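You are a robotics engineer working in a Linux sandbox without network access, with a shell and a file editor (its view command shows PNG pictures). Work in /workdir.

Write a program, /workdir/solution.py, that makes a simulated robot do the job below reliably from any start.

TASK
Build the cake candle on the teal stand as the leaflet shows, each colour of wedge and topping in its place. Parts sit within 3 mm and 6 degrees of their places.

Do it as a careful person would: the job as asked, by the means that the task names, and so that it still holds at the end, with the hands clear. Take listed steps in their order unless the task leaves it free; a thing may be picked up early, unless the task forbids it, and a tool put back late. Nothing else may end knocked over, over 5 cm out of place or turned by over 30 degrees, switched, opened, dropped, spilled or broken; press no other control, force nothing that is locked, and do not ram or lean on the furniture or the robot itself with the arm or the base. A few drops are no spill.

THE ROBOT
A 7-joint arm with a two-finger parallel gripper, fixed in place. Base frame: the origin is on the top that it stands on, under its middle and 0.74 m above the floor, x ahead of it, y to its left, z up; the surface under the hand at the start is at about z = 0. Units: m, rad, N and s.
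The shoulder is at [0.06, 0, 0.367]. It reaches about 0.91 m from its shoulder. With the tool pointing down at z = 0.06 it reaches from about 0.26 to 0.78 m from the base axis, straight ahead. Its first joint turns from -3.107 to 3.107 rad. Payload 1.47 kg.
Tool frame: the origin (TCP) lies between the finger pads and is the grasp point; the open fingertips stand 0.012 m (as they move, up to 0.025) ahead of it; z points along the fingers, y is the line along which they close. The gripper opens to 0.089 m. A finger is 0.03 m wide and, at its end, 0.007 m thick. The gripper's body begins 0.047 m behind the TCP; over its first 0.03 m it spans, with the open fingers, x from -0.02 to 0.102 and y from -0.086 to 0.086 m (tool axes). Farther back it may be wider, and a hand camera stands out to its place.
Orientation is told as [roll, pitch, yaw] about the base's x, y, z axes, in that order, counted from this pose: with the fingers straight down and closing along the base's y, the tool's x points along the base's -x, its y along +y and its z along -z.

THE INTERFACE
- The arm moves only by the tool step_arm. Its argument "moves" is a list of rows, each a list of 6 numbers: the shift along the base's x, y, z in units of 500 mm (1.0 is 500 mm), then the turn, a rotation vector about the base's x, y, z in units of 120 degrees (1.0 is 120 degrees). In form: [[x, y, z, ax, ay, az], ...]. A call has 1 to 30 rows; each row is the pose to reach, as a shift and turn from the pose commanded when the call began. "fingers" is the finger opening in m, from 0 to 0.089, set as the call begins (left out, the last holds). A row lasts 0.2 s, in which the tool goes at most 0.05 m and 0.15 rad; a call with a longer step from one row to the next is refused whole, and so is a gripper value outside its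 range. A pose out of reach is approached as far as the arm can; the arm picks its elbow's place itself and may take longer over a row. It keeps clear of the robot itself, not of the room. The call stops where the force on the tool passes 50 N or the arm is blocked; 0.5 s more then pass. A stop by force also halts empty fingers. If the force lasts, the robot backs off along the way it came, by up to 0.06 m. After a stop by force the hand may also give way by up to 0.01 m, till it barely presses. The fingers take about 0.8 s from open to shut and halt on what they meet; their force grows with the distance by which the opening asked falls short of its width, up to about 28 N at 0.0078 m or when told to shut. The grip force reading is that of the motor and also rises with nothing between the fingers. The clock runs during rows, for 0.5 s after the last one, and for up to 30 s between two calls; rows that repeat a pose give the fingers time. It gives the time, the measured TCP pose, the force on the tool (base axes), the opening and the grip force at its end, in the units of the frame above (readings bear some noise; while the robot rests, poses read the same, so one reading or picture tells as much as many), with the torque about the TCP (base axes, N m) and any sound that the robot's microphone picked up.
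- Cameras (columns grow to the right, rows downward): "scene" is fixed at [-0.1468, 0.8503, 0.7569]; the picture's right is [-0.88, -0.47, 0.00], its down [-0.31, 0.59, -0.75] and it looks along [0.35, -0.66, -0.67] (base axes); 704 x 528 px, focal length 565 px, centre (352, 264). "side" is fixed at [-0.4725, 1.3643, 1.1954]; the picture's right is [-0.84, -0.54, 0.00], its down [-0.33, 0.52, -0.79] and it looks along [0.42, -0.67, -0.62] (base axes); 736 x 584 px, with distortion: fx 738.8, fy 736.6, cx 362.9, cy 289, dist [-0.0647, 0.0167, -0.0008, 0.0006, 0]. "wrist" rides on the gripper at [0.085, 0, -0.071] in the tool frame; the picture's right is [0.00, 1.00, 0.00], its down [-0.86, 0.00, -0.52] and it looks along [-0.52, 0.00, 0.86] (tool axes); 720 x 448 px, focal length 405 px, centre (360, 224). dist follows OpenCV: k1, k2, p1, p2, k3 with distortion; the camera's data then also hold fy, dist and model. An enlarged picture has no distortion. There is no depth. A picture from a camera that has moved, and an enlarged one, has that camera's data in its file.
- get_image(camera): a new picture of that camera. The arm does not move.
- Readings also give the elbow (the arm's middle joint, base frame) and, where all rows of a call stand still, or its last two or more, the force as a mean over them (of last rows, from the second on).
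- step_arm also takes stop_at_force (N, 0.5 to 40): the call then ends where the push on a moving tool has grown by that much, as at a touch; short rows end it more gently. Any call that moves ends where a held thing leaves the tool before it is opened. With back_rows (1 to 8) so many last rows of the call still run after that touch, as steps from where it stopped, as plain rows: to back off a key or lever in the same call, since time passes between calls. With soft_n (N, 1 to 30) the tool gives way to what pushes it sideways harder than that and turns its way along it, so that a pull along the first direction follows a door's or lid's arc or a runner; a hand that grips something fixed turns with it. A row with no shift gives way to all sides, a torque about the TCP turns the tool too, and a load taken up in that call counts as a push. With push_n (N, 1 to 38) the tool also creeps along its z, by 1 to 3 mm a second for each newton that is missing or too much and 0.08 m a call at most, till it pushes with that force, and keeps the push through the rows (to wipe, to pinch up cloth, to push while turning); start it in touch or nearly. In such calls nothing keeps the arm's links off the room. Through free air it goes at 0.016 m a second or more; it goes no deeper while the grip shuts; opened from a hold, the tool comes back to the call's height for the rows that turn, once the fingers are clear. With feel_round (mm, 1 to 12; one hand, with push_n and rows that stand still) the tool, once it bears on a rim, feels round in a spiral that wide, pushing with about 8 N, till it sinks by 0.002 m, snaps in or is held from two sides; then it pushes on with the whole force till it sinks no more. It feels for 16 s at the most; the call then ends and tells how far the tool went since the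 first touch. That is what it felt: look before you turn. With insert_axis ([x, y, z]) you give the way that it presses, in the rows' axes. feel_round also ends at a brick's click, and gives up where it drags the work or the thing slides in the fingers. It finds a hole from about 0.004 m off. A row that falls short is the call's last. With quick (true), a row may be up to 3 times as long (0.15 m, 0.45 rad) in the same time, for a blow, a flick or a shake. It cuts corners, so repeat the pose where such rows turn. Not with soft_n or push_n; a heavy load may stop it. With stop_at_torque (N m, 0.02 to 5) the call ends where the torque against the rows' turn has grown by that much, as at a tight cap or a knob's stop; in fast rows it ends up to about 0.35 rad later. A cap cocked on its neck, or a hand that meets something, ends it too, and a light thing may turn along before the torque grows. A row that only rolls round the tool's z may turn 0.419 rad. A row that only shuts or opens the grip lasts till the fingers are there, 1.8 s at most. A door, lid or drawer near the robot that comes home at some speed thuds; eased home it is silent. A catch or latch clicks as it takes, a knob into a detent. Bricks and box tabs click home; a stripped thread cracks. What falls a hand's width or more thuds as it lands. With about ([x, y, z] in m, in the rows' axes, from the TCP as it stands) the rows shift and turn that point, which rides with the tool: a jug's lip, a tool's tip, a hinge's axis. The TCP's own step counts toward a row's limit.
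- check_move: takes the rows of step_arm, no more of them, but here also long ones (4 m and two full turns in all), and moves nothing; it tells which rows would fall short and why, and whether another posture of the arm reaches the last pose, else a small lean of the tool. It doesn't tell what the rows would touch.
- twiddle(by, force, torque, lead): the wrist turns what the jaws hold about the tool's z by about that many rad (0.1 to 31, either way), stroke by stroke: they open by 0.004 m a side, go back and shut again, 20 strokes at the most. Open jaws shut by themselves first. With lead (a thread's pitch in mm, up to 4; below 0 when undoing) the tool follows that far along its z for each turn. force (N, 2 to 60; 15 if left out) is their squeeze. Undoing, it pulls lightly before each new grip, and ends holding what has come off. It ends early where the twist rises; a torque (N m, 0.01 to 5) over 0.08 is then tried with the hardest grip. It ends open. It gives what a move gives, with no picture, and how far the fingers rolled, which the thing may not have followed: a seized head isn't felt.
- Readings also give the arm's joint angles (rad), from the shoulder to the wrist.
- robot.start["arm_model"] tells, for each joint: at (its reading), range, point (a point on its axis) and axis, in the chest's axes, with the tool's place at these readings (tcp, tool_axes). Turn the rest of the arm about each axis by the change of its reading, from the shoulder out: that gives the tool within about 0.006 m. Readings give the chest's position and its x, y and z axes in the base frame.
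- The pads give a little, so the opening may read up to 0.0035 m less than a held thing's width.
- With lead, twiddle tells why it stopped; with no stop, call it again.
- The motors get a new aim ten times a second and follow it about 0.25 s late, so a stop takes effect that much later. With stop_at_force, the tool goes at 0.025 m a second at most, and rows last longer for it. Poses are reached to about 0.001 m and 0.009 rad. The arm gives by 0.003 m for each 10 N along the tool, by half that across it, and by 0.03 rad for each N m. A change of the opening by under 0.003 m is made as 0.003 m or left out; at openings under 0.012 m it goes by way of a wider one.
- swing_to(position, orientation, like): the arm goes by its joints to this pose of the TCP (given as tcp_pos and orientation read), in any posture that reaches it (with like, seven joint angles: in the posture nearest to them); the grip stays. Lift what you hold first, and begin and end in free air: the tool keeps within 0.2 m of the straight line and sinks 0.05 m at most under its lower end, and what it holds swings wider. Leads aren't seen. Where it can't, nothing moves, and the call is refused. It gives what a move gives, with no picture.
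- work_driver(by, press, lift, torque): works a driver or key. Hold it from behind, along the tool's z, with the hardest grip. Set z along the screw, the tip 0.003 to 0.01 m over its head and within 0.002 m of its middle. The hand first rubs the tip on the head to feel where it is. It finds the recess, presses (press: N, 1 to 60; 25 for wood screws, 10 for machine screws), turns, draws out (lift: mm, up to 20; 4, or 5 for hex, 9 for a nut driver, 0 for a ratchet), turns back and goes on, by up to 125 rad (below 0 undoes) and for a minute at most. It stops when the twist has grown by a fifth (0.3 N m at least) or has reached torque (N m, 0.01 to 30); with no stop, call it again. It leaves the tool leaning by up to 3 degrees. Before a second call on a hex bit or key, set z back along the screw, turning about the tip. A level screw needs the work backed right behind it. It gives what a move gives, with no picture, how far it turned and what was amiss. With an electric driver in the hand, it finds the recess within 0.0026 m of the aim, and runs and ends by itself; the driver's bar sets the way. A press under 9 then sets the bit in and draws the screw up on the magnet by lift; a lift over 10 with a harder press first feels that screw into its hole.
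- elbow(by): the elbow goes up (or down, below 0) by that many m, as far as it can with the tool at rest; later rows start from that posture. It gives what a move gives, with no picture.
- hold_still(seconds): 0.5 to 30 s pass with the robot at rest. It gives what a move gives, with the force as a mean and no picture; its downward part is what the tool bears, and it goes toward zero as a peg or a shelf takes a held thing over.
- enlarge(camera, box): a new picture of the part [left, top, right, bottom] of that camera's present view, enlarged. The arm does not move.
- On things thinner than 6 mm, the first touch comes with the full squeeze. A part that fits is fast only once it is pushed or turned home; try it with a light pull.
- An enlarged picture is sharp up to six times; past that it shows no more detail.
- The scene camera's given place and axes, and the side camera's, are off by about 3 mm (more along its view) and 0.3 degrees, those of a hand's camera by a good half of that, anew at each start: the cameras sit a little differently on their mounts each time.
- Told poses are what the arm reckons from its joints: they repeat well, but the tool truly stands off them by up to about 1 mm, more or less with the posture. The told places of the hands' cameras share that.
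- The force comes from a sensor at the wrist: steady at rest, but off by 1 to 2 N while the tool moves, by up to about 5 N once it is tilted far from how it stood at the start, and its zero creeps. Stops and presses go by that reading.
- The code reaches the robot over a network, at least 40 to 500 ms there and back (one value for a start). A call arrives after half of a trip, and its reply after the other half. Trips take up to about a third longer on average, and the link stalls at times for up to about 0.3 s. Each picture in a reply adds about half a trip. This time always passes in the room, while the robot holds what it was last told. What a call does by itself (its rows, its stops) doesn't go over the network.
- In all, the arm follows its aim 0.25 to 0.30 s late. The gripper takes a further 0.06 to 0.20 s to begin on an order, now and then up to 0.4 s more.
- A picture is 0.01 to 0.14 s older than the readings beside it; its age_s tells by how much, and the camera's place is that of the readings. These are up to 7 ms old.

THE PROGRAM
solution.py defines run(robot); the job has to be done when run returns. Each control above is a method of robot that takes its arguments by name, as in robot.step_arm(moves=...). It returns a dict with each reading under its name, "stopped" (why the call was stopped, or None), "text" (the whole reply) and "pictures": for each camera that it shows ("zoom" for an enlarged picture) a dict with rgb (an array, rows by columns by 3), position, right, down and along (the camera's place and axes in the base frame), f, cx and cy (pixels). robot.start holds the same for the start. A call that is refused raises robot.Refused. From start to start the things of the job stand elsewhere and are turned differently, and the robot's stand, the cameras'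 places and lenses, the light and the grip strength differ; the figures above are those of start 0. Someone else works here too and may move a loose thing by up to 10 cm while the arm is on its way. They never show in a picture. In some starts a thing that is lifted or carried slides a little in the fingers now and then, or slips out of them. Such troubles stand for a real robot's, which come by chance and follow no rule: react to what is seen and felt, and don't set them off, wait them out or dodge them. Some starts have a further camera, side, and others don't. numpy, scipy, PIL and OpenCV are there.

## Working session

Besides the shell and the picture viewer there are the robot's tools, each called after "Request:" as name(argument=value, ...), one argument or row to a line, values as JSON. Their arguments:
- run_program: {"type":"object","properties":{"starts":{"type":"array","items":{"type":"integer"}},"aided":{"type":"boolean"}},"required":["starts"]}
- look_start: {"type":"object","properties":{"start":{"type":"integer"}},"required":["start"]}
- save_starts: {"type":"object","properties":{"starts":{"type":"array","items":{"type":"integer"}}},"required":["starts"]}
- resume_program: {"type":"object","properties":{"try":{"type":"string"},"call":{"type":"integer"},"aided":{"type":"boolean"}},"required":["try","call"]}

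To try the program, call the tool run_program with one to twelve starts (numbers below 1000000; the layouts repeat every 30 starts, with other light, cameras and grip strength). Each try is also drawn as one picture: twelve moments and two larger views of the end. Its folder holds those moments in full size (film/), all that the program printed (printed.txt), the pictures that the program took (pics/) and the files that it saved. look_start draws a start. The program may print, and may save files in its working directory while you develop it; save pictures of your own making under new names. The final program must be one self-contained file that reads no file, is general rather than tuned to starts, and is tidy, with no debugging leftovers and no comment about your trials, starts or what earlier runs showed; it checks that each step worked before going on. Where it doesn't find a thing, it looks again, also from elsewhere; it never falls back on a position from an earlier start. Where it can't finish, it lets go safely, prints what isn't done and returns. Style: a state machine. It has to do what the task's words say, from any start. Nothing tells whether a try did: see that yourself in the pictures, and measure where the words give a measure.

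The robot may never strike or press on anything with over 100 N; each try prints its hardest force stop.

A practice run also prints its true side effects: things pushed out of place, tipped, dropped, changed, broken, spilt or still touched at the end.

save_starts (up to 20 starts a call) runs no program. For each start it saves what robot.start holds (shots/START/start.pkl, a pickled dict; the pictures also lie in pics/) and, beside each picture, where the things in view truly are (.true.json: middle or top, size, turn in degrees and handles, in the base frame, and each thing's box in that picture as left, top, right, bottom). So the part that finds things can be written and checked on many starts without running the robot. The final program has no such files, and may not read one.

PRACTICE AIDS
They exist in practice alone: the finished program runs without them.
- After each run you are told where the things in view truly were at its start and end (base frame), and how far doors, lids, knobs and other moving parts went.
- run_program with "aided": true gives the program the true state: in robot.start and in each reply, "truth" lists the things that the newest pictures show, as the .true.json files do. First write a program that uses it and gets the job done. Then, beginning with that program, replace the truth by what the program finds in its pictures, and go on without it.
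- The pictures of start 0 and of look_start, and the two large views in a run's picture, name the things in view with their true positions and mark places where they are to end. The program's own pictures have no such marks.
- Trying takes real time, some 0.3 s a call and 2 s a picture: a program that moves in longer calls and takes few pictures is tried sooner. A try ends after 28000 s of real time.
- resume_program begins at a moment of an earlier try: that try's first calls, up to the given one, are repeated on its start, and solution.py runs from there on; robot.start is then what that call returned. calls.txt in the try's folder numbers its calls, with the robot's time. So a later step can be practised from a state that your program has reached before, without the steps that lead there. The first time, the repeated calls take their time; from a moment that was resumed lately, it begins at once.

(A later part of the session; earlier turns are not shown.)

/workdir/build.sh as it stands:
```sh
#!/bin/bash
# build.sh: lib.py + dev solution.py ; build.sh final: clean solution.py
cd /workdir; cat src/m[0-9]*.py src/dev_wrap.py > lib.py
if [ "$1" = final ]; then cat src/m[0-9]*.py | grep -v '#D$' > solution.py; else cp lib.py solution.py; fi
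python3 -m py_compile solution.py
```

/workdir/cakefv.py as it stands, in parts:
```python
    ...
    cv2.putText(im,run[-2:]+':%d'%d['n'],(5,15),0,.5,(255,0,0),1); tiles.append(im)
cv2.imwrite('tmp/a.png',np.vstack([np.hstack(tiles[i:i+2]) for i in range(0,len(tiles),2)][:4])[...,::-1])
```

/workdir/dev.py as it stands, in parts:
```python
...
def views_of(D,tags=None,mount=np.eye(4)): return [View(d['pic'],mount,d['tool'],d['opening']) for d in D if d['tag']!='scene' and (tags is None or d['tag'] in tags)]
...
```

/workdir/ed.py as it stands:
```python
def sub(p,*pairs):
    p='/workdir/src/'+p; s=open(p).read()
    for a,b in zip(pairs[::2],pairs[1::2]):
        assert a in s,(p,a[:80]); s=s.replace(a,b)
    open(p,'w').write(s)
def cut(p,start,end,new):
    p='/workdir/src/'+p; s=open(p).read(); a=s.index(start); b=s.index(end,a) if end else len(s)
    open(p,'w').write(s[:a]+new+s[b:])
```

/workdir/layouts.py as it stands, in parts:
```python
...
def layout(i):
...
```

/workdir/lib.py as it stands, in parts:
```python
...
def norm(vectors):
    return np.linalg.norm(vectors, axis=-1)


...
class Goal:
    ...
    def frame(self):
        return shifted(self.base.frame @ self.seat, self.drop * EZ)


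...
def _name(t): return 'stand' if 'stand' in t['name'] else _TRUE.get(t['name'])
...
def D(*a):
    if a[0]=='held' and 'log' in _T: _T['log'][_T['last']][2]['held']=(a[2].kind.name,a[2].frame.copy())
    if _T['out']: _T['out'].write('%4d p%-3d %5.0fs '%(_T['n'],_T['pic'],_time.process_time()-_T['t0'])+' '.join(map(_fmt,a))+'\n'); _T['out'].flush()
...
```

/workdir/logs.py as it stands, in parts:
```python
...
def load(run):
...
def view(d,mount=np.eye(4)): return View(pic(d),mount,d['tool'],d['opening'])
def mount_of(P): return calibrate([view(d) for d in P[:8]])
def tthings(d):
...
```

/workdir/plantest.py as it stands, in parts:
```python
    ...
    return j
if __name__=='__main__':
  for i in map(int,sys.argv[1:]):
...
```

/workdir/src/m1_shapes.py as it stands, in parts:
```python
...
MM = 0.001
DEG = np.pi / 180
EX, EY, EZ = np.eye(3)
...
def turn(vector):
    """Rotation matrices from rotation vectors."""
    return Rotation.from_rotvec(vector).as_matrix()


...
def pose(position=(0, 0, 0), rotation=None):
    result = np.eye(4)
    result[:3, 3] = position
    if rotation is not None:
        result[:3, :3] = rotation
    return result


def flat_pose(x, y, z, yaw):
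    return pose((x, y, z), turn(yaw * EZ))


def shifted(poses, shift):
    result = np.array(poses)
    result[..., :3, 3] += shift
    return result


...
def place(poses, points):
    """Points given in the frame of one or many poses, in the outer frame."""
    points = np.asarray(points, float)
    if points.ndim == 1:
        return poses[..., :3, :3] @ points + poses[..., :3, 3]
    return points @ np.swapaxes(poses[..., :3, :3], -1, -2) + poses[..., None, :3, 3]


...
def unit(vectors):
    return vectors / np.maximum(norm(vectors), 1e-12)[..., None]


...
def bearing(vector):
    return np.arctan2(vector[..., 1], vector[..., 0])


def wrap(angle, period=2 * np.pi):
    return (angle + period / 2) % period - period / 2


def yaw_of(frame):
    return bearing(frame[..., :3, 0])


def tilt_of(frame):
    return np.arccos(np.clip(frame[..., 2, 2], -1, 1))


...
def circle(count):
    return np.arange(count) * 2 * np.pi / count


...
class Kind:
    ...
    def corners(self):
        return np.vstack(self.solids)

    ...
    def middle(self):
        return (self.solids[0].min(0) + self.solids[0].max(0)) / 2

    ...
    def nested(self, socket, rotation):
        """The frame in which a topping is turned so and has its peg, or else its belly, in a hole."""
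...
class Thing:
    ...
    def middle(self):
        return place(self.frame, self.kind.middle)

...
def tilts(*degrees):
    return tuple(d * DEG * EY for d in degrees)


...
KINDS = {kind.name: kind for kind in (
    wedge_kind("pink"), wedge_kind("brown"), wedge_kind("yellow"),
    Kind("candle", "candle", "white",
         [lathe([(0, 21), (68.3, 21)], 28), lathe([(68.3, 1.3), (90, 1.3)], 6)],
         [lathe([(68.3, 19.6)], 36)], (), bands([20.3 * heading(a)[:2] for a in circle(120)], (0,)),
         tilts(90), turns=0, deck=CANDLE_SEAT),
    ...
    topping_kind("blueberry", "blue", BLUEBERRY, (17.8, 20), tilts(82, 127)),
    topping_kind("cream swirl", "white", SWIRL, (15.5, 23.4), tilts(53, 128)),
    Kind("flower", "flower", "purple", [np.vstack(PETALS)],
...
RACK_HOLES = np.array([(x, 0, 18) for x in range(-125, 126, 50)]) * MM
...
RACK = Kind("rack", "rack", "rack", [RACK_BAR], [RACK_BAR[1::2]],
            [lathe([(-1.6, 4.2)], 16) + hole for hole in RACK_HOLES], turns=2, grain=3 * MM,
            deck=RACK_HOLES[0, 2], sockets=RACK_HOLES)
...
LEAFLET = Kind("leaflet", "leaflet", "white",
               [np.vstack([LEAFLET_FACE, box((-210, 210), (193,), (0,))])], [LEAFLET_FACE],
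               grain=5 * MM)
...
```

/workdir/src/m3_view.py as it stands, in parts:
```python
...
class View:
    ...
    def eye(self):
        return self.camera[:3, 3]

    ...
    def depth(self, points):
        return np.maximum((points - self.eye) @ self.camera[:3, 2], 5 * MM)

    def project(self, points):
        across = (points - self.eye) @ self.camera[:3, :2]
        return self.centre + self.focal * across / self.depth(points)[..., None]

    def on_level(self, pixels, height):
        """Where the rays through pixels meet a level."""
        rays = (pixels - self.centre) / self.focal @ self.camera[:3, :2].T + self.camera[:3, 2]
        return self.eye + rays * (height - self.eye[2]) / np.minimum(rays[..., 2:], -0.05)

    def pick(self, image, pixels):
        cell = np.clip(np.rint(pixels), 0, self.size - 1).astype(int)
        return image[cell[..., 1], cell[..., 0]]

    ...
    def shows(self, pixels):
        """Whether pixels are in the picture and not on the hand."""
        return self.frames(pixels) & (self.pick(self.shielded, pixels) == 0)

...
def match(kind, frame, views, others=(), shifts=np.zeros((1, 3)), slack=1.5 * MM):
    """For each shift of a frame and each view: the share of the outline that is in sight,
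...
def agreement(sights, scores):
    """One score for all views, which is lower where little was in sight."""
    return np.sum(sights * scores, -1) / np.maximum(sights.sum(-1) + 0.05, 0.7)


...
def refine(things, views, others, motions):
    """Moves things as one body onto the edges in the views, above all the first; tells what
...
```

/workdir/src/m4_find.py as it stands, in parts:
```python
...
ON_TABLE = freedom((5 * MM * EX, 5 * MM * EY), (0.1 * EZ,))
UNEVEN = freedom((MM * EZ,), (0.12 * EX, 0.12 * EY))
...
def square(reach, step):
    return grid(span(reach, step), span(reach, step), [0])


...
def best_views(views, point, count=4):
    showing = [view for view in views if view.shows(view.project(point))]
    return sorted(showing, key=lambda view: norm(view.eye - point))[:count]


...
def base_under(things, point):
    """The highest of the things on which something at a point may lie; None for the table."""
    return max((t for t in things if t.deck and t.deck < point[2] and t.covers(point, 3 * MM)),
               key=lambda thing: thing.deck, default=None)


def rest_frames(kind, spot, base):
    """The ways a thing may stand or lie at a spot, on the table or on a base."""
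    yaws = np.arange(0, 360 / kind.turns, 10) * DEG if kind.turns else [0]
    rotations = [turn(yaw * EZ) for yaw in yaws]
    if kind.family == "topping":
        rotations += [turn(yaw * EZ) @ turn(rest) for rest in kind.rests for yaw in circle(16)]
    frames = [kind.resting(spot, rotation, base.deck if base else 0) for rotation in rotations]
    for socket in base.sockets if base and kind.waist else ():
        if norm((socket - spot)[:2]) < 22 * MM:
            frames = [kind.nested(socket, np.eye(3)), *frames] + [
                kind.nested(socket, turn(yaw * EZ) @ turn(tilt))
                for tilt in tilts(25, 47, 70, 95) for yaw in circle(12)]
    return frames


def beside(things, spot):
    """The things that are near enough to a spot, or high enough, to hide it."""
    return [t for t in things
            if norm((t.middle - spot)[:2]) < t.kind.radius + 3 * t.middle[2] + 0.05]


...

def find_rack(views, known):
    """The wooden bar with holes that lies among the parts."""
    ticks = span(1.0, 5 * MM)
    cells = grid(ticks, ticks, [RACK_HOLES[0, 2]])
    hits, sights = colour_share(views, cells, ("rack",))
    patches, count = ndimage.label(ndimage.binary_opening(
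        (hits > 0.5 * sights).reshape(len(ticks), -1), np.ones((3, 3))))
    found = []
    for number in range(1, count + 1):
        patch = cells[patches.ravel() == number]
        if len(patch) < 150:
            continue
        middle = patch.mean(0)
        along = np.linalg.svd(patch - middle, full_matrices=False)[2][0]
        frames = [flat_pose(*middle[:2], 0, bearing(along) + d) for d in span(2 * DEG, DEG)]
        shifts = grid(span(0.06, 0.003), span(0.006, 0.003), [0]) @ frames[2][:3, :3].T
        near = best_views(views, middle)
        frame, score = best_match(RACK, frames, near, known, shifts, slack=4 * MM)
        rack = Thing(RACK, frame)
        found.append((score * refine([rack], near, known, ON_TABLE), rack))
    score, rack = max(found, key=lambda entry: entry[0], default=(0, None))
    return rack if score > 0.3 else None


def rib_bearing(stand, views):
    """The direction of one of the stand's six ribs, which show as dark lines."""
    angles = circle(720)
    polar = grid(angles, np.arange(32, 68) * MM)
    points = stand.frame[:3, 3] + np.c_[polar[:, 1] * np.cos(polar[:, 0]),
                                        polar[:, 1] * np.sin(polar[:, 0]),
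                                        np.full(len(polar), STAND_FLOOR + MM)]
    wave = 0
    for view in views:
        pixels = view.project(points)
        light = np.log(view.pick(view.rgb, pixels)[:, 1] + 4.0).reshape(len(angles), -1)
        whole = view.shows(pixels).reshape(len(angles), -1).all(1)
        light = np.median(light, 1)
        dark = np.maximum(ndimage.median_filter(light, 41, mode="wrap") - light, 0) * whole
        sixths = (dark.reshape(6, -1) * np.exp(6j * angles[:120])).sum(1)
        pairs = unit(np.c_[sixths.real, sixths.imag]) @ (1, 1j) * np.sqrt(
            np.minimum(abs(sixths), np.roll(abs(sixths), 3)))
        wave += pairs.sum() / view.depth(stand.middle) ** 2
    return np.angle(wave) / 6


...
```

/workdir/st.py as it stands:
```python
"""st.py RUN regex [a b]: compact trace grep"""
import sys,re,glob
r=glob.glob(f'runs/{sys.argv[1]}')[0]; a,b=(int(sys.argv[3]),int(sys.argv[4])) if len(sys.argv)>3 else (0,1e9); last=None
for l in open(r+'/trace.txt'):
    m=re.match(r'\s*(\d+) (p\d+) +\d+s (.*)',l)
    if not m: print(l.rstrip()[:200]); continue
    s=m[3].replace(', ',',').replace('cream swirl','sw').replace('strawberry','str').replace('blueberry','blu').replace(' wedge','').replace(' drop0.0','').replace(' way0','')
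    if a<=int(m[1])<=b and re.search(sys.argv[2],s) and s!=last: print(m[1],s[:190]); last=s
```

```bash
cd /workdir
cat > tops.py <<'E'
"""dataset of close views of toppings: tmp/tops.pkl"""
from logs import *
from lib import _name
import glob
out=[]
for r in sorted(glob.glob('runs/01[01]*')):
    run=r[5:]; P=load(run); M=mount_of(P)
    for d in P:
        if d['cam']!='wrist': continue
        v=None
        for t in d['truth']:
            n=_name(t)
            if n not in('cream swirl','strawberry','blueberry'): continue
            c=np.array(t['centre']); eye=np.array(d['raw']['position'])
            if norm(c-eye)>.3 or norm(c-d['tool'][:3,3])<.03: continue
            out.append((run,d['n'],n,t))
    pickle.dump((P,M),open(f'tmp/P_{run}.pkl','wb'))
pickle.dump(out,open('tmp/tops.pkl','wb'))
import collections
print(collections.Counter((o[2],int(round(o[3]['tilt']/10)*10),o[3]['centre'][2]>.06) for o in out)); print([o for o in out if o[3]['tilt']>40][0])
E
python3 tops.py
```

```text
Counter({('strawberry', 0, True): 680, ('blueberry', 0, True): 653, ('blueberry', 0, False): 383, ('strawberry', 0, False): 332, ('cream swirl', 0, False): 300, ('cream swirl', 0, True): 289, ('strawberry', 120, False): 192, ('cream swirl', 130, False): 135, ('cream swirl', 50, False): 48, ('cream swirl', 180, False): 37, ('cream swirl', 90, False): 26, ('blueberry', 80, False): 24, ('cream swirl', 180, True): 13, ('cream swirl', 70, False): 13, ('strawberry', 90, False): 7, ('cream swirl', 120, True): 6, ('blueberry', 130, False): 5, ('cream swirl', 80, False): 4, ('cream swirl', 170, True): 3, ('cream swirl', 90, True): 3, ('cream swirl', 130, True): 3})
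('011_start61', 29, 'strawberry', {'name': 'wax strawberry', 'centre': [0.355, 0.271, 0.012], 'size': [0.023, 0.022, 0.035], 'yaw': -89.0, 'tilt': 122, 'foot_top_z': [-0.007, 0.03]})
```

```bash
cd /workdir && cat > topview.py <<'E'
"""topview.py name tiltlo tilthi high(0/1) [n] -> tmp/a.png"""
from logs import *
import sys,functools
@functools.lru_cache(2)
def PM(run): 
    P,M=pickle.load(open(f'tmp/P_{run}.pkl','rb')); return {d['n']:d for d in P if d['cam']=='wrist'},M
def crop(v,c,R=.027,N=200):
    p=v.project(c); r=R*v.focal/v.depth(c); k=N/2/r
    A=np.array([[k,0,N/2-k*p[0]],[0,k,N/2-k*p[1]]]); return cv2.warpAffine(v.rgb,A,(N,N),flags=cv2.INTER_CUBIC),A
def sheet(tiles,w=8):
    while len(tiles)%w: tiles.append(tiles[0]*0)
    cv2.imwrite('tmp/a.png',np.vstack([np.hstack(tiles[i:i+w]) for i in range(0,len(tiles),w)])[...,::-1])
if __name__=='__main__':
    name,lo,hi,high=sys.argv[1],*map(int,sys.argv[2:5]); n=int(sys.argv[5]) if len(sys.argv)>5 else 24
    O=[o for o in pickle.load(open('tmp/tops.pkl','rb')) if name in o[2] and lo<=o[3]['tilt']<=hi and (o[3]['centre'][2]>.06)==high]
    K=[]
    for o in O:
        P,M=PM(o[0]); d=P[o[1]]; c=np.array(o[3]['centre']); e=np.array(d['raw']['position'])
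        if norm(c-e)<.21 and unit(c-e)@d['raw']['along']>.93: K.append(o)
    tiles=[]
    for o in [K[int(i)] for i in np.linspace(0,len(K)-1,min(n,len(K)))]:
        P,M=PM(o[0]); v=view(P[o[1]],M); c=np.array(o[3]['centre']); im,A=crop(v,c,N=190)
        cv2.putText(im,'%s:%d t%d'%(o[0][-2:],o[1],o[3]['tilt']),(3,12),0,.42,(255,0,0),1); tiles.append(im)
    sheet(tiles)
E
python3 topview.py swirl 20 180 0 32
```

```text
(no output)
```

View /workdir/tmp/a.png

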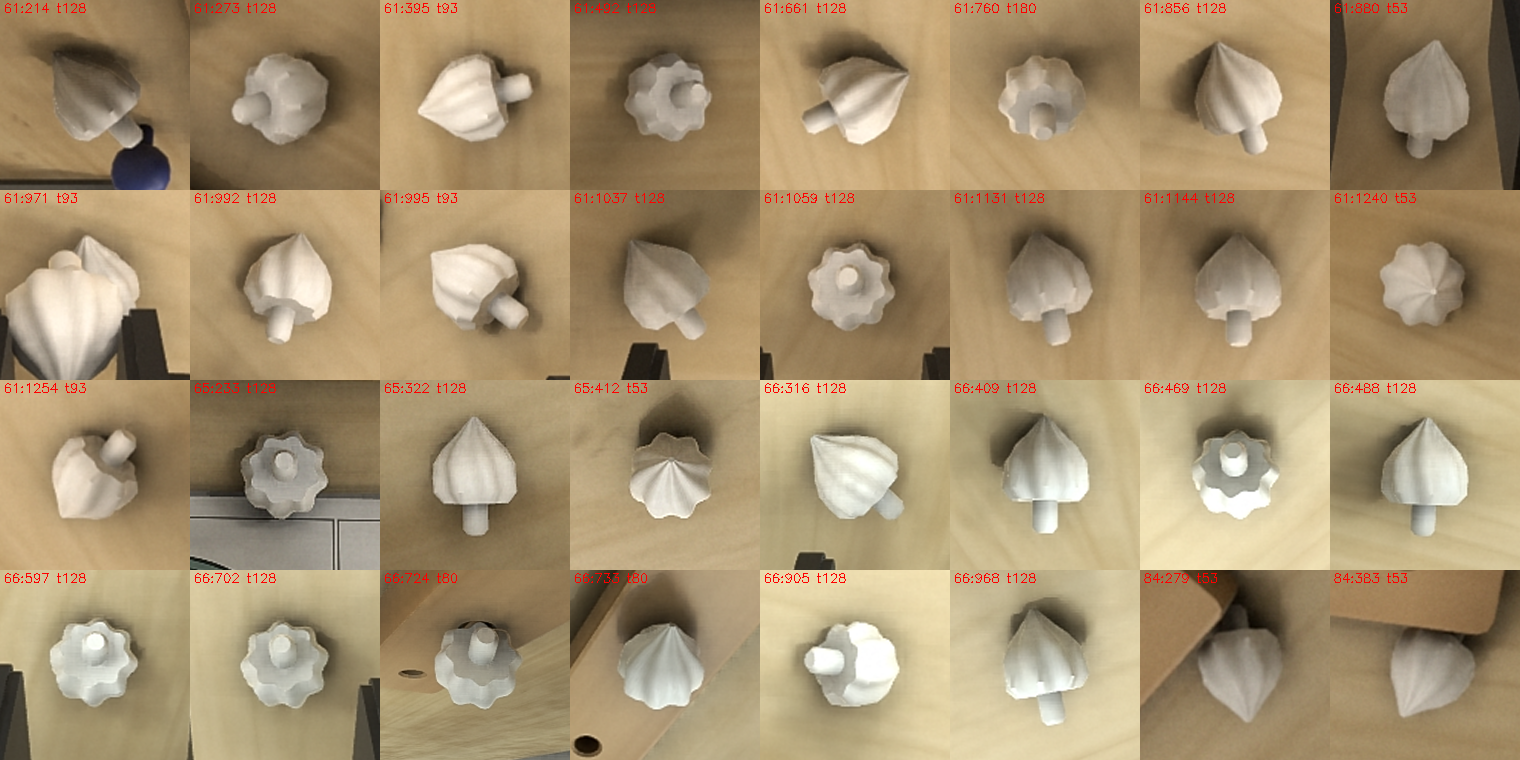

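```bash
cd /workdir && cat > toplab.py <<'E'
from topview import *
name,lo,hi,high=sys.argv[1],*map(int,sys.argv[2:5]); n=int(sys.argv[5])
O=[o for o in pickle.load(open('tmp/tops.pkl','rb')) if name in o[2] and lo<=o[3]['tilt']<=hi and (o[3]['centre'][2]>.06)==high]
K=[]
for o in O:
    P,M=PM(o[0]); d=P[o[1]]; c=np.array(o[3]['centre']); e=np.array(d['raw']['position'])
    if norm(c-e)<.23 and unit(c-e)@d['raw']['along']>.9: K.append(o)
rows=[[],[],[]]
for o in [K[int(i)] for i in np.linspace(0,len(K)-1,min(n,len(K)))]:
    P,M=PM(o[0]); v=view(P[o[1]],M); c=np.array(o[3]['centre']); im,A=crop(v,c,N=128)
    cv2.putText(im,'%s:%d t%d'%(o[0][-2:],o[1],o[3]['tilt']),(3,12),0,.4,(255,0,0),1); rows[0].append(im)
    rows[1].append(cv2.warpAffine(PAL[v.labels][...,::-1].copy(),A,(128,128),flags=cv2.INTER_NEAREST))
    L=np.log(cv2.GaussianBlur(v.rgb.astype(np.float32),(0,0),.7)+4); ch=L[...,0]-L[...,2]; ch-=np.median(ch[v.labels==0])
    rows[2].append(cv2.warpAffine(np.dstack([np.clip(128-ch*300,0,255).astype(np.uint8)]*3),A,(128,128),flags=cv2.INTER_CUBIC))
T=[]
for i in range(0,len(rows[0]),12):
    for r in rows: T+=r[i:i+12]+[r[0]*0]*(12-len(r[i:i+12]))
sheet(T,12)
E
python3 toplab.py swirl 20 180 0 24; cp tmp/a.png tmp/b.png; python3 toplab.py swirl 0 5 1 24
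```

```text
(no output)
```

View /workdir/tmp/b.png

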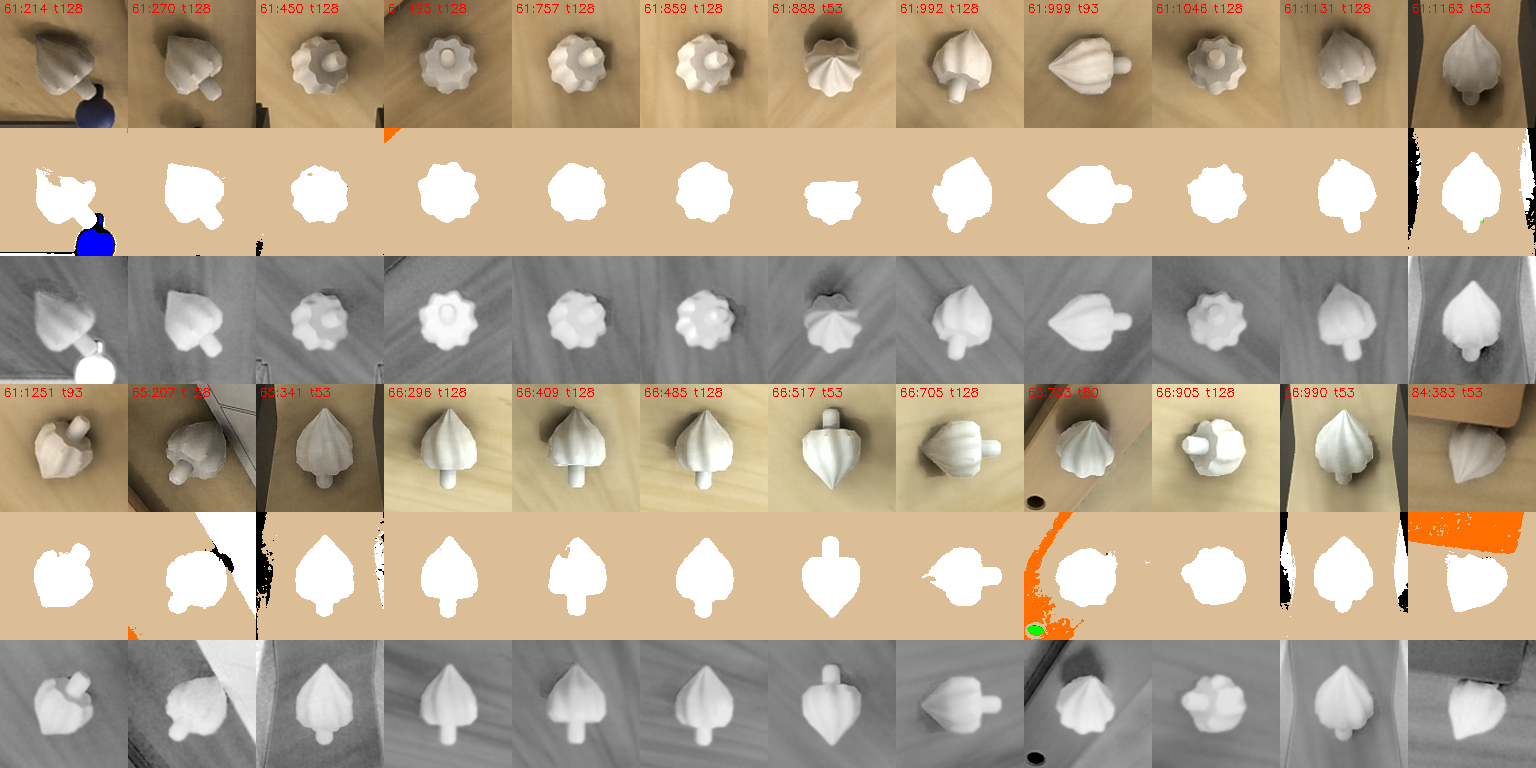

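View /workdir/tmp/a.png

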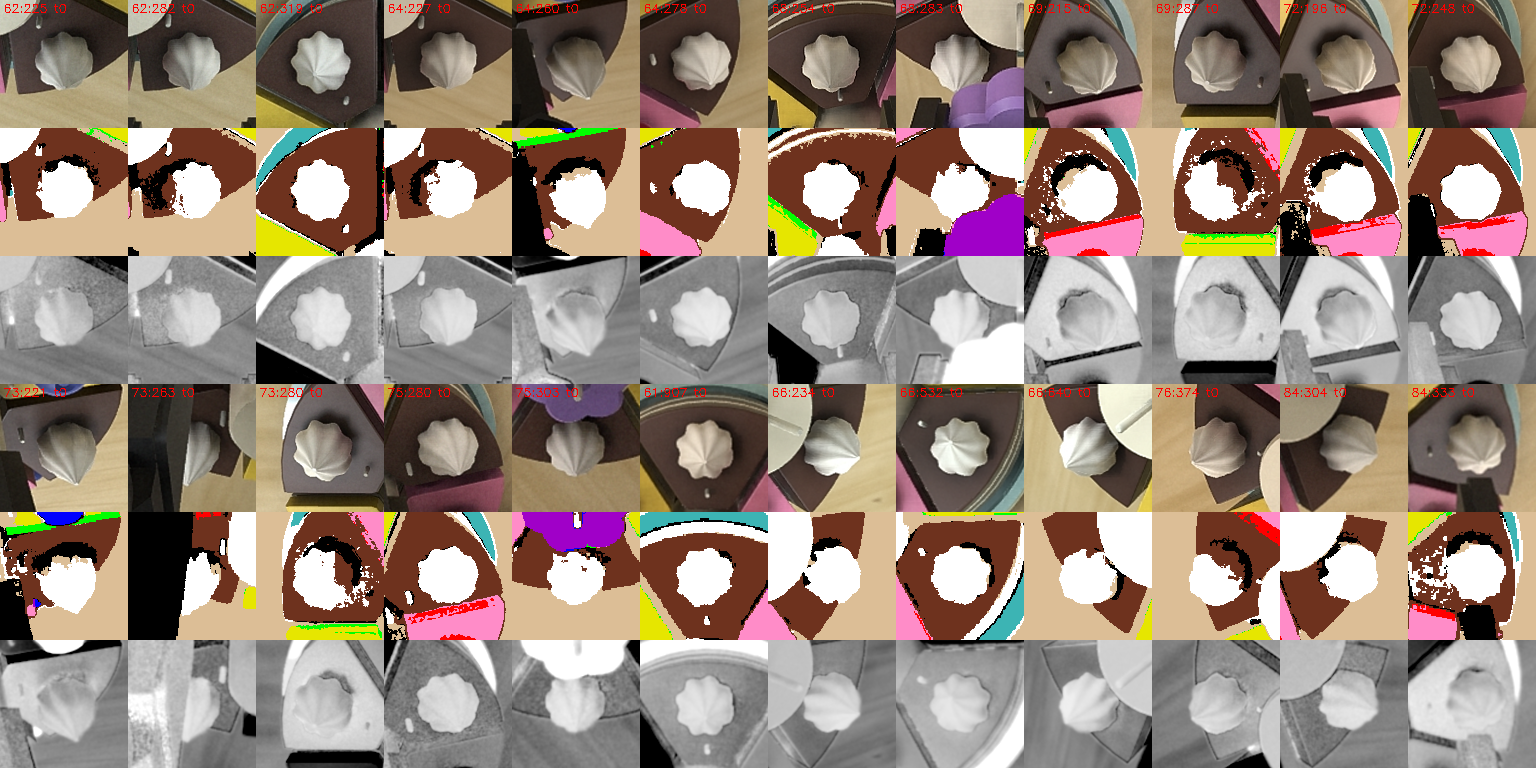

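```bash
cd /workdir && python3 - <<'E'
from ed import *
cut('m4_find.py','def find_rack(views, known):','def rib_bearing','''def find_rack(views, known):
    """The wooden bar that lies among the parts, by its row of dark holes."""
    pitch, height = RACK_HOLES[1, 0] - RACK_HOLES[0, 0], RACK_HOLES[0, 2] - 2 * MM
    frames, darks = [], []
    for view in views:
        light = np.log(cv2.GaussianBlur(view.rgb[..., 1], (0, 0), 0.8).astype(np.float32) + 4)
        dark = cv2.morphologyEx(light, cv2.MORPH_BLACKHAT, np.ones((15, 15))) > 0.3
        _, patches, sizes, pixels = cv2.connectedComponentsWithStats(dark.astype(np.uint8))
        dots = view.on_level(pixels, height)
        widths = sizes[:, 2:4] * view.depth(dots)[:, None] / view.focal
        round_ = (widths.min(1) > 4 * MM) & (widths.max(1) < 16 * MM)
        darks.append(cv2.dilate(round_[patches].astype(np.uint8), np.ones((3, 3))))
        for first, second in itertools.combinations(dots[round_], 2):
            steps = round(norm(second - first) / pitch)
            if 2 <= steps <= 5 and abs(norm(second - first) - steps * pitch) < 3 * MM:
                frames += [flat_pose(*first[:2], 0, bearing(second - first)) @ pose(-x * EX)
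                           for x in RACK_HOLES[:6 - steps, 0]]
    if not frames:
        return None
    holes = place(np.array(frames), RACK_HOLES - 2 * MM * EZ)
    hits = sights = 0
    for view, dark in zip(views, darks):
        pixels = view.project(holes)
        hits += view.shows(pixels) * view.pick(dark, pixels)
        sights += view.shows(pixels)
    scores = (hits / (sights + 0.3)).mean(1) * (hits > 0).mean(1)
    D("rack score", np.sort(scores)[::-1][[0, len(scores) // 10]])  #D
    if scores.max() < 0.35:
        return None
    rack = Thing(RACK, frames[scores.argmax()])
    refine([rack], best_views(views, rack.middle), known, ON_TABLE / 4)
    return rack


''')
E
./build.sh; cat > racktest.py <<'E'
from logs import *
import glob,lib,time
lib.D=lambda *a: print('   ',*a,end='')
for f in sorted(glob.glob('tmp/P_*.pkl')):
    P,M=pickle.load(open(f,'rb')); V=[view(d,M) for d in P[:9] if d['opening']>.08]
    T={t['name']:t for d in P[:9] for t in d['truth']}; t=T.get('topping rack'); t0=time.time()
    r=find_rack(V,[])
    print(f[6:],r and t and ((r.frame[:2,3]-t['centre'][:2])*1e3).round(1),r and t and round(wrap(yaw_of(r.frame)/DEG-t['yaw'],180),1),'%.1fs'%(time.time()-t0))
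for f in sorted(glob.glob('runs/00[78]*/data.pkl')):
    i,Dd=pickle.load(open(f,'rb')); V=[v for v in views_of(Dd) if v.eye[2]>.35][:7]; R=layout(i)['rack']; r=find_rack(V,[])
    print(f[5:16],len(V),r and ((r.frame[:2,3]-R[:2,3])*1e3).round(1))
E
python3 racktest.py
```

```text
    rack score [0.92890289 0.64305849]010_start62.pkl [ 1.4 -0.3] -0.1 0.1s
    rack score [0.92537929 0.41489932]010_start64.pkl [-1.   0.3] -0.0 0.1s
    rack score [0.91833207 0.41020118]010_start68.pkl [-0.2  0.1] 0.0 0.1s
    rack score [0.90955051 0.62875979]010_start69.pkl [1.7 0.4] 0.1 0.1s
    rack score [0.91613813 0.63718581]010_start71.pkl [0.1 0.1] 0.0 0.1s
    rack score [0.87832321 0.60090875]010_start72.pkl [-0. -0.] 0.1 0.1s
    rack score [0.94050579 0.64965141]010_start73.pkl [-0.4 -1.1] -0.1 0.1s
    rack score [0.93831185 0.64965141]010_start75.pkl [0.3 0.6] -0.0 0.1s
    rack score [0.93023256 0.64599483]011_start61.pkl [-1.4 -0.2] -0.1 0.1s
    rack score [0.89637528 0.53418803]011_start65.pkl [-1.   0.4] -0.1 0.1s
    rack score [0.93939904 0.65180528]011_start66.pkl [-1.1  1.1] 0.2 0.1s
    rack score [0.9324265  0.64599483]011_start76.pkl [-1.3  1. ] 0.1 0.1s
    rack score [0.90955051 0.40199773]011_start78.pkl None None 0.1s
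    rack score [0.88978766 0.38647343]011_start84.pkl [-2.7 -2.4] 0.1 0.1s
    rack score [0.87612926 0.11627907]007_start31 7 [-1.1 -0.3]
    rack score [0.91307412 0.63169613]008_start35 7 [1.6 0.6]
    rack score [0.91307412 0.64012215]008_start37 7 [-1.6 -0.1]
    rack score [0.93462045 0.64965141]008_start40 7 [-0.6 -0.8]
    rack score [0.9217808  0.20229247]008_start44 7 [ 3.4 -1.1]
    rack score [0.89637528 0.61778043]008_start46 7 [1.7 1.9]
    rack score [0.90209283 0.14528789]008_start48 7 [-3.7  0.3]
    rack score [0.86951808 0.20044677]008_start49 7 [0.2 0.4]
    rack score [0.93408597 0.42128382]008_start54 7 [ 0.9 -1.8]
```

```bash
cd /workdir && cat > topeps.py <<'E'
"""episodes of toppings at rest with small cropped views -> tmp/eps.pkl"""
from logs import *
from lib import _name
import collections,glob,copy
O=pickle.load(open('tmp/tops.pkl','rb')); E=collections.defaultdict(list)
for run,n,name,t in O: E[(run,name,tuple(np.round(np.array(t['centre'])/.004).astype(int)),int(round(t['tilt']/6)),int(round(t['yaw']/15)))].append((n,t))
out=[]; rng=np.random.default_rng(0); cur=None
for key,L in sorted(E.items()):
    run,name=key[:2]; t=L[0][1]; c=np.array(t['centre'])
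    if run!=cur: P,M=pickle.load(open(f'tmp/P_{run}.pkl','rb')); P={d['n']:d for d in P if d['cam']=='wrist'}; cur=run
    if t['tilt']<5 and rng.random()<(.3 if name=='cream swirl' else .7): continue
    V=[]
    for n,tt in L:
        d=P[n]; e=np.array(d['raw']['position'])
        if norm(c-e)>.26 or unit(c-e)@d['raw']['along']<.85 or any(unit(e-c)@unit(x[1]-c)>np.cos(15*DEG) for x in V): continue
        V.append((n,e))
    if V: out.append(dict(run=run,name=name,t=t,ns=[n for n,e in V[:5]]))
pickle.dump(out,open('tmp/eps.pkl','wb'))
print(len(out),collections.Counter((o['name'][:5],int(round(o['t']['tilt']/10)*10),int(o['t']['centre'][2]/.025),min(len(o['ns']),3)) for o in out))
E
python3 topeps.py
```

```text
147 Counter({('cream', 0, 3, 3): 16, ('straw', 120, 0, 2): 13, ('cream', 130, 0, 3): 9, ('straw', 120, 0, 3): 9, ('cream', 0, 0, 2): 8, ('blueb', 0, 2, 3): 7, ('straw', 120, 1, 3): 7, ('cream', 0, 0, 1): 5, ('blueb', 0, 0, 2): 5, ('straw', 0, 3, 3): 5, ('cream', 130, 0, 2): 5, ('straw', 0, 0, 2): 4, ('blueb', 0, 2, 2): 4, ('cream', 0, 0, 3): 4, ('straw', 0, 0, 3): 4, ('cream', 90, 0, 1): 3, ('cream', 180, 3, 3): 3, ('cream', 50, 0, 3): 3, ('blueb', 0, 0, 3): 2, ('cream', 90, 0, 3): 2, ('cream', 50, 0, 2): 2, ('cream', 120, 3, 3): 2, ('straw', 120, 1, 2): 2, ('cream', 50, 0, 1): 2, ('cream', 130, 0, 1): 2, ('blueb', 80, 0, 3): 2, ('cream', 0, 3, 2): 1, ('straw', 0, 3, 2): 1, ('blueb', 0, 0, 1): 1, ('cream', 180, 0, 3): 1, ('cream', 170, 3, 3): 1, ('cream', 90, 3, 3): 1, ('straw', 120, 1, 1): 1, ('straw', 90, 1, 3): 1, ('blueb', 80, 0, 2): 1, ('cream', 130, 3, 3): 1, ('cream', 80, 1, 3): 1, ('cream', 70, 1, 3): 1, ('blueb', 130, 0, 2): 1, ('blueb', 130, 0, 1): 1, ('straw', 120, 0, 1): 1, ('blueb', 0, 2, 1): 1, ('straw', 90, 1, 2): 1})
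```

```bash
cd /workdir && python3 - <<'E'
from ed import *
sub('m1_shapes.py','tilts(53, 128)','tilts(53, 93, 128)')
sub('m4_find.py','for rest in kind.rests for yaw in circle(16)]','for rest in kind.rests for yaw in circle(20)]',
 'for tilt in tilts(25, 47, 70, 95) for yaw in circle(12)]','for tilt in tilts(47, 70, 95, 120) for yaw in circle(12)] + [\n                kind.nested(socket, turn(180 * DEG * EY))]')
E
./build.sh; cat > topexp.py <<'E'
from logs import *
import functools,sys
@functools.lru_cache(1)
def PM(run): 
    P,M=pickle.load(open(f'tmp/P_{run}.pkl','rb')); return {d['n']:d for d in P if d['cam']=='wrist'},M
def setup(e):
    P,M=PM(e['run']); V=[view(P[n],M) for n in e['ns']]; c=np.array(e['t']['centre']); T=[]
    for n in e['ns']:
        for t in tthings(P[n]):
            if t.tilt<4 and t.kind is not LEAFLET and norm((t.middle-c)[:2])+abs(t.middle[2]-c[2])*(t.kind.family!='topping')>.006 and all(norm(t.middle-o.middle)>.01 or t.kind is not o.kind for o in T): T.append(t)
    T=beside(T,c); return V,c,T,base_under(T,c)
def subsets(V,c):
    par=lambda a,b: np.arccos(min(1,unit(a.eye-c)@unit(b.eye-c)))
    S=[[0]]; far=[k for k in range(1,len(V)) if par(V[0],V[k])>30*DEG]
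    if far: S.append([0,far[0]])
    if far and len(V)>2: S.append([0,far[0]]+[k for k in range(1,len(V)) if k!=far[0]][:1])
    return S
if __name__=='__main__':
  E=pickle.load(open('tmp/eps.pkl','rb')); out=[]
  for e in E[int(sys.argv[1])::2]:
    V,c,T,base=setup(e); kind=KINDS[e['name']]
    for S in subsets(V,c):
        views=[V[k] for k in S]; frames=rest_frames(kind,c+(.002,-.002,0),base); shifts=square(9*MM,1.5*MM)
        sc=np.array([agreement(*match(kind,f,views,T,shifts)) for f in frames]); C=[]
        for k in np.argsort(-sc.max(1)):
            f=shifted(frames[k],shifts[sc[k]>sc[k].max()-.02].mean(0))
            if len(C)<8 and all(f[:3,2]@o[0][:3,2]<np.cos(25*DEG) or abs(f[2,3]-o[0][2,3])>.006 for o in C): C.append((f,sc[k].max()))
        rows=[]
        for f,s in C:
            th=Thing(kind,f); m=ON_TABLE if not base or th.upright else np.hstack([ON_TABLE,UNEVEN])
            q=refine([th],views,T,m); fines=[]
            for sl in (.7,1.1):
                sg,scs=match(kind,th.frame,views,T,square(1.2*MM,.4*MM),slack=sl*MM); fines.append(agreement(sg.max(0),scs.max(0)))
            rows.append((tilt_of(th.frame)/DEG,s,q,*fines,norm(place(th.frame,(kind.corners.min(0)+kind.corners.max(0))/2)-c)/MM))
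        out.append((e,S,np.array(rows)))
  pickle.dump(out,open(f'tmp/exp{sys.argv[1]}.pkl','wb'))
E
cat > topeval.py <<'E'
import pickle,numpy as np,collections
R=sum((pickle.load(open(f'tmp/exp{k}.pkl','rb')) for k in (0,1)),[])
for label,w in [('coarse',(1,0,0,0)),('q',(0,1,0,0)),('f.7',(0,0,1,0)),('f1.1',(0,0,0,1)),('q+f.7',(0,.5,.5,0)),('q+f1.1',(0,.5,0,.5))]:
  s=''
  for cake in (0,1):
    for nv in (1,2,3):
        ok=[];mg=[]
        for e,S,r in R:
            if len(S)!=nv or (e['t']['centre'][2]>.06)!=cake: continue
            sc=r[:,1:5]@w; k=sc.argmax(); o=np.sort(sc)[::-1]
            ok.append(abs(r[k,0]-e['t']['tilt'])<14 and r[k,5]<5); mg.append(o[0]-o[1] if len(o)>1 else 1)
        ok=np.array(ok);mg=np.array(mg); s+=' | %s%d %d/%d m%.2f w%.2f'%('TC'[cake],nv,(~ok).sum(),len(ok),np.percentile(mg[ok],25),mg[~ok].max() if (~ok).any() else 0)
  print('%-7s'%label,s)
E
time (python3 topexp.py 0 & python3 topexp.py 1; wait); python3 topeval.py
```

```text
coarse   | T1 43/104 m0.02 w0.13 | T2 8/85 m0.07 w0.03 | T3 5/46 m0.10 w0.08 | C1 35/43 m0.00 w0.07 | C2 20/41 m0.03 w0.07 | C3 15/36 m0.04 w0.14
q        | T1 30/104 m0.03 w0.08 | T2 6/85 m0.07 w0.06 | T3 4/46 m0.09 w0.03 | C1 39/43 m0.03 w0.08 | C2 26/41 m0.03 w0.06 | C3 18/36 m0.02 w0.05
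f.7      | T1 32/104 m0.03 w0.14 | T2 7/85 m0.05 w0.06 | T3 4/46 m0.06 w0.03 | C1 30/43 m0.00 w0.08 | C2 18/41 m0.02 w0.12 | C3 18/36 m0.04 w0.09
f1.1     | T1 35/104 m0.01 w0.13 | T2 6/85 m0.11 w0.09 | T3 2/46 m0.09 w0.10 | C1 32/43 m0.00 w0.06 | C2 19/41 m0.03 w0.10 | C3 19/36 m0.04 w0.07
q+f.7    | T1 25/104 m0.03 w0.06 | T2 5/85 m0.08 w0.10 | T3 4/46 m0.09 w0.04 | C1 37/43 m0.02 w0.07 | C2 22/41 m0.03 w0.09 | C3 17/36 m0.03 w0.06
q+f1.1   | T1 21/104 m0.04 w0.07 | T2 5/85 m0.09 w0.12 | T3 3/46 m0.11 w0.08 | C1 37/43 m0.02 w0.05 | C2 21/41 m0.02 w0.06 | C3 16/36 m0.03 w0.05
real	2m43.936s
user	5m8.800s
sys	0m1.145s
```

```bash
cd /workdir && cat > topeval2.py <<'E'
import pickle,numpy as np,collections
R=sum((pickle.load(open(f'tmp/exp{k}.pkl','rb')) for k in (0,1)),[])
w=(0,.5,0,.5)
for e,S,r in R:
    if len(S)<2 or (len(S)==2 and len(e['ns'])>2 and e['t']['centre'][2]>.06): continue
    sc=r[:,1:5]@w; k=sc.argmax(); good=(abs(r[:,0]-e['t']['tilt'])<14)&(r[:,5]<5)
    if not good[k]:
        g=np.where(good)[0]; g=g[sc[g].argmax()] if len(g) else None
        print(e['run'][-2:],e['name'][:5],[e['ns'][s] for s in S],'z%.0f t%d'%(e['t']['centre'][2]*1e3,e['t']['tilt']),'won',r[k].round(2).tolist(),'true',g is not None and r[g].round(2).tolist())
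E
python3 topeval2.py
```

```text
69 cream [205, 215, 252] z78 t0 won [126.99, 0.71, 0.53, 0.58, 0.69, 0.89] true [0.0, 0.71, 0.46, 0.55, 0.64, 0.95]
72 cream [180, 190, 225] z78 t0 won [66.9, 0.71, 0.4, 0.62, 0.78, 1.74] true [0.0, 0.75, 0.42, 0.59, 0.73, 2.32]
75 cream [267, 280, 297] z78 t0 won [49.03, 0.73, 0.41, 0.63, 0.85, 3.51] true [0.0, 0.76, 0.36, 0.56, 0.75, 1.58]
61 blueb [214, 239, 244] z13 t0 won [127.0, 0.43, 0.47, 0.5, 0.52, 9.94] true [0.0, 0.63, 0.44, 0.41, 0.45, 4.1]
61 cream [570, 760] z17 t180 won [0.0, 0.53, 0.28, 0.37, 0.52, 1.4] true False
61 cream [570, 760, 763] z17 t180 won [0.0, 0.6, 0.32, 0.43, 0.61, 1.87] true False
61 cream [327, 331, 334] z78 t0 won [45.81, 0.7, 0.43, 0.63, 0.79, 3.08] true [0.0, 0.72, 0.35, 0.57, 0.78, 1.25]
61 cream [698, 702, 705] z81 t170 won [43.64, 0.67, 0.4, 0.58, 0.78, 1.79] true [174.52, 0.66, 0.36, 0.6, 0.8, 2.68]
66 cream [341, 345, 348] z78 t0 won [57.73, 0.67, 0.42, 0.59, 0.73, 2.02] true [0.0, 0.81, 0.39, 0.54, 0.73, 0.82]
78 blueb [57, 82] z9 t82 won [0.0, 0.84, 0.81, 0.65, 0.84, 7.04] true [82.0, 0.83, 0.67, 0.8, 0.91, 0.96]
78 blueb [57, 82, 75] z9 t82 won [127.0, 0.87, 0.73, 0.87, 0.91, 3.9] true [82.0, 0.83, 0.71, 0.85, 0.91, 0.89]
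84 cream [301, 304, 310] z78 t0 won [40.38, 0.65, 0.4, 0.7, 0.85, 3.28] true [0.0, 0.68, 0.4, 0.66, 0.83, 1.92]
84 straw [241, 247] z29 t88 won [67.33, 0.71, 0.51, 0.57, 0.75, 2.27] true [74.83, 0.59, 0.38, 0.49, 0.62, 3.51]
68 blueb [218, 228, 248] z74 t0 won [126.07, 0.93, 0.92, 0.84, 0.93, 9.58] true [0.0, 0.92, 0.9, 0.82, 0.92, 1.59]
69 cream [258, 271, 287] z78 t0 won [48.72, 0.64, 0.37, 0.54, 0.69, 4.36] true [0.0, 0.68, 0.33, 0.47, 0.62, 0.97]
73 cream [185, 202, 221] z78 t0 won [126.78, 0.7, 0.41, 0.64, 0.73, 1.39] true False
75 blueb [286, 297] z74 t0 won [172.58, 0.84, 0.76, 0.9, 0.95, 9.36] true [0.0, 0.95, 0.67, 0.95, 0.95, 1.06]
75 cream [215, 280, 261] z78 t0 won [66.67, 0.87, 0.48, 0.73, 0.85, 3.61] true [0.0, 0.75, 0.39, 0.68, 0.81, 0.74]
61 blueb [469, 513, 503] z74 t0 won [174.75, 0.79, 0.78, 0.82, 0.88, 9.84] true [0.0, 0.9, 0.7, 0.88, 0.91, 1.03]
61 cream [1059, 1131] z11 t128 won [93.0, 0.7, 0.38, 0.56, 0.71, 2.36] true [128.0, 0.74, 0.33, 0.5, 0.71, 2.11]
61 cream [510, 513, 516] z81 t179 won [141.97, 0.71, 0.42, 0.58, 0.77, 1.9] true False
65 cream [256, 259, 262] z81 t177 won [144.69, 0.7, 0.46, 0.66, 0.82, 2.29] true [176.82, 0.65, 0.43, 0.62, 0.8, 2.92]
65 cream [193, 204] z11 t128 won [53.0, 0.63, 0.54, 0.46, 0.58, 2.22] true [128.0, 0.6, 0.52, 0.4, 0.58, 3.15]
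66 cream [532, 536, 542] z78 t0 won [38.01, 0.76, 0.44, 0.71, 0.83, 2.37] true [0.0, 0.73, 0.41, 0.6, 0.75, 0.95]
66 cream [846, 850, 856] z81 t175 won [44.52, 0.77, 0.41, 0.67, 0.76, 1.29] true [176.1, 0.69, 0.33, 0.57, 0.75, 3.52]
```

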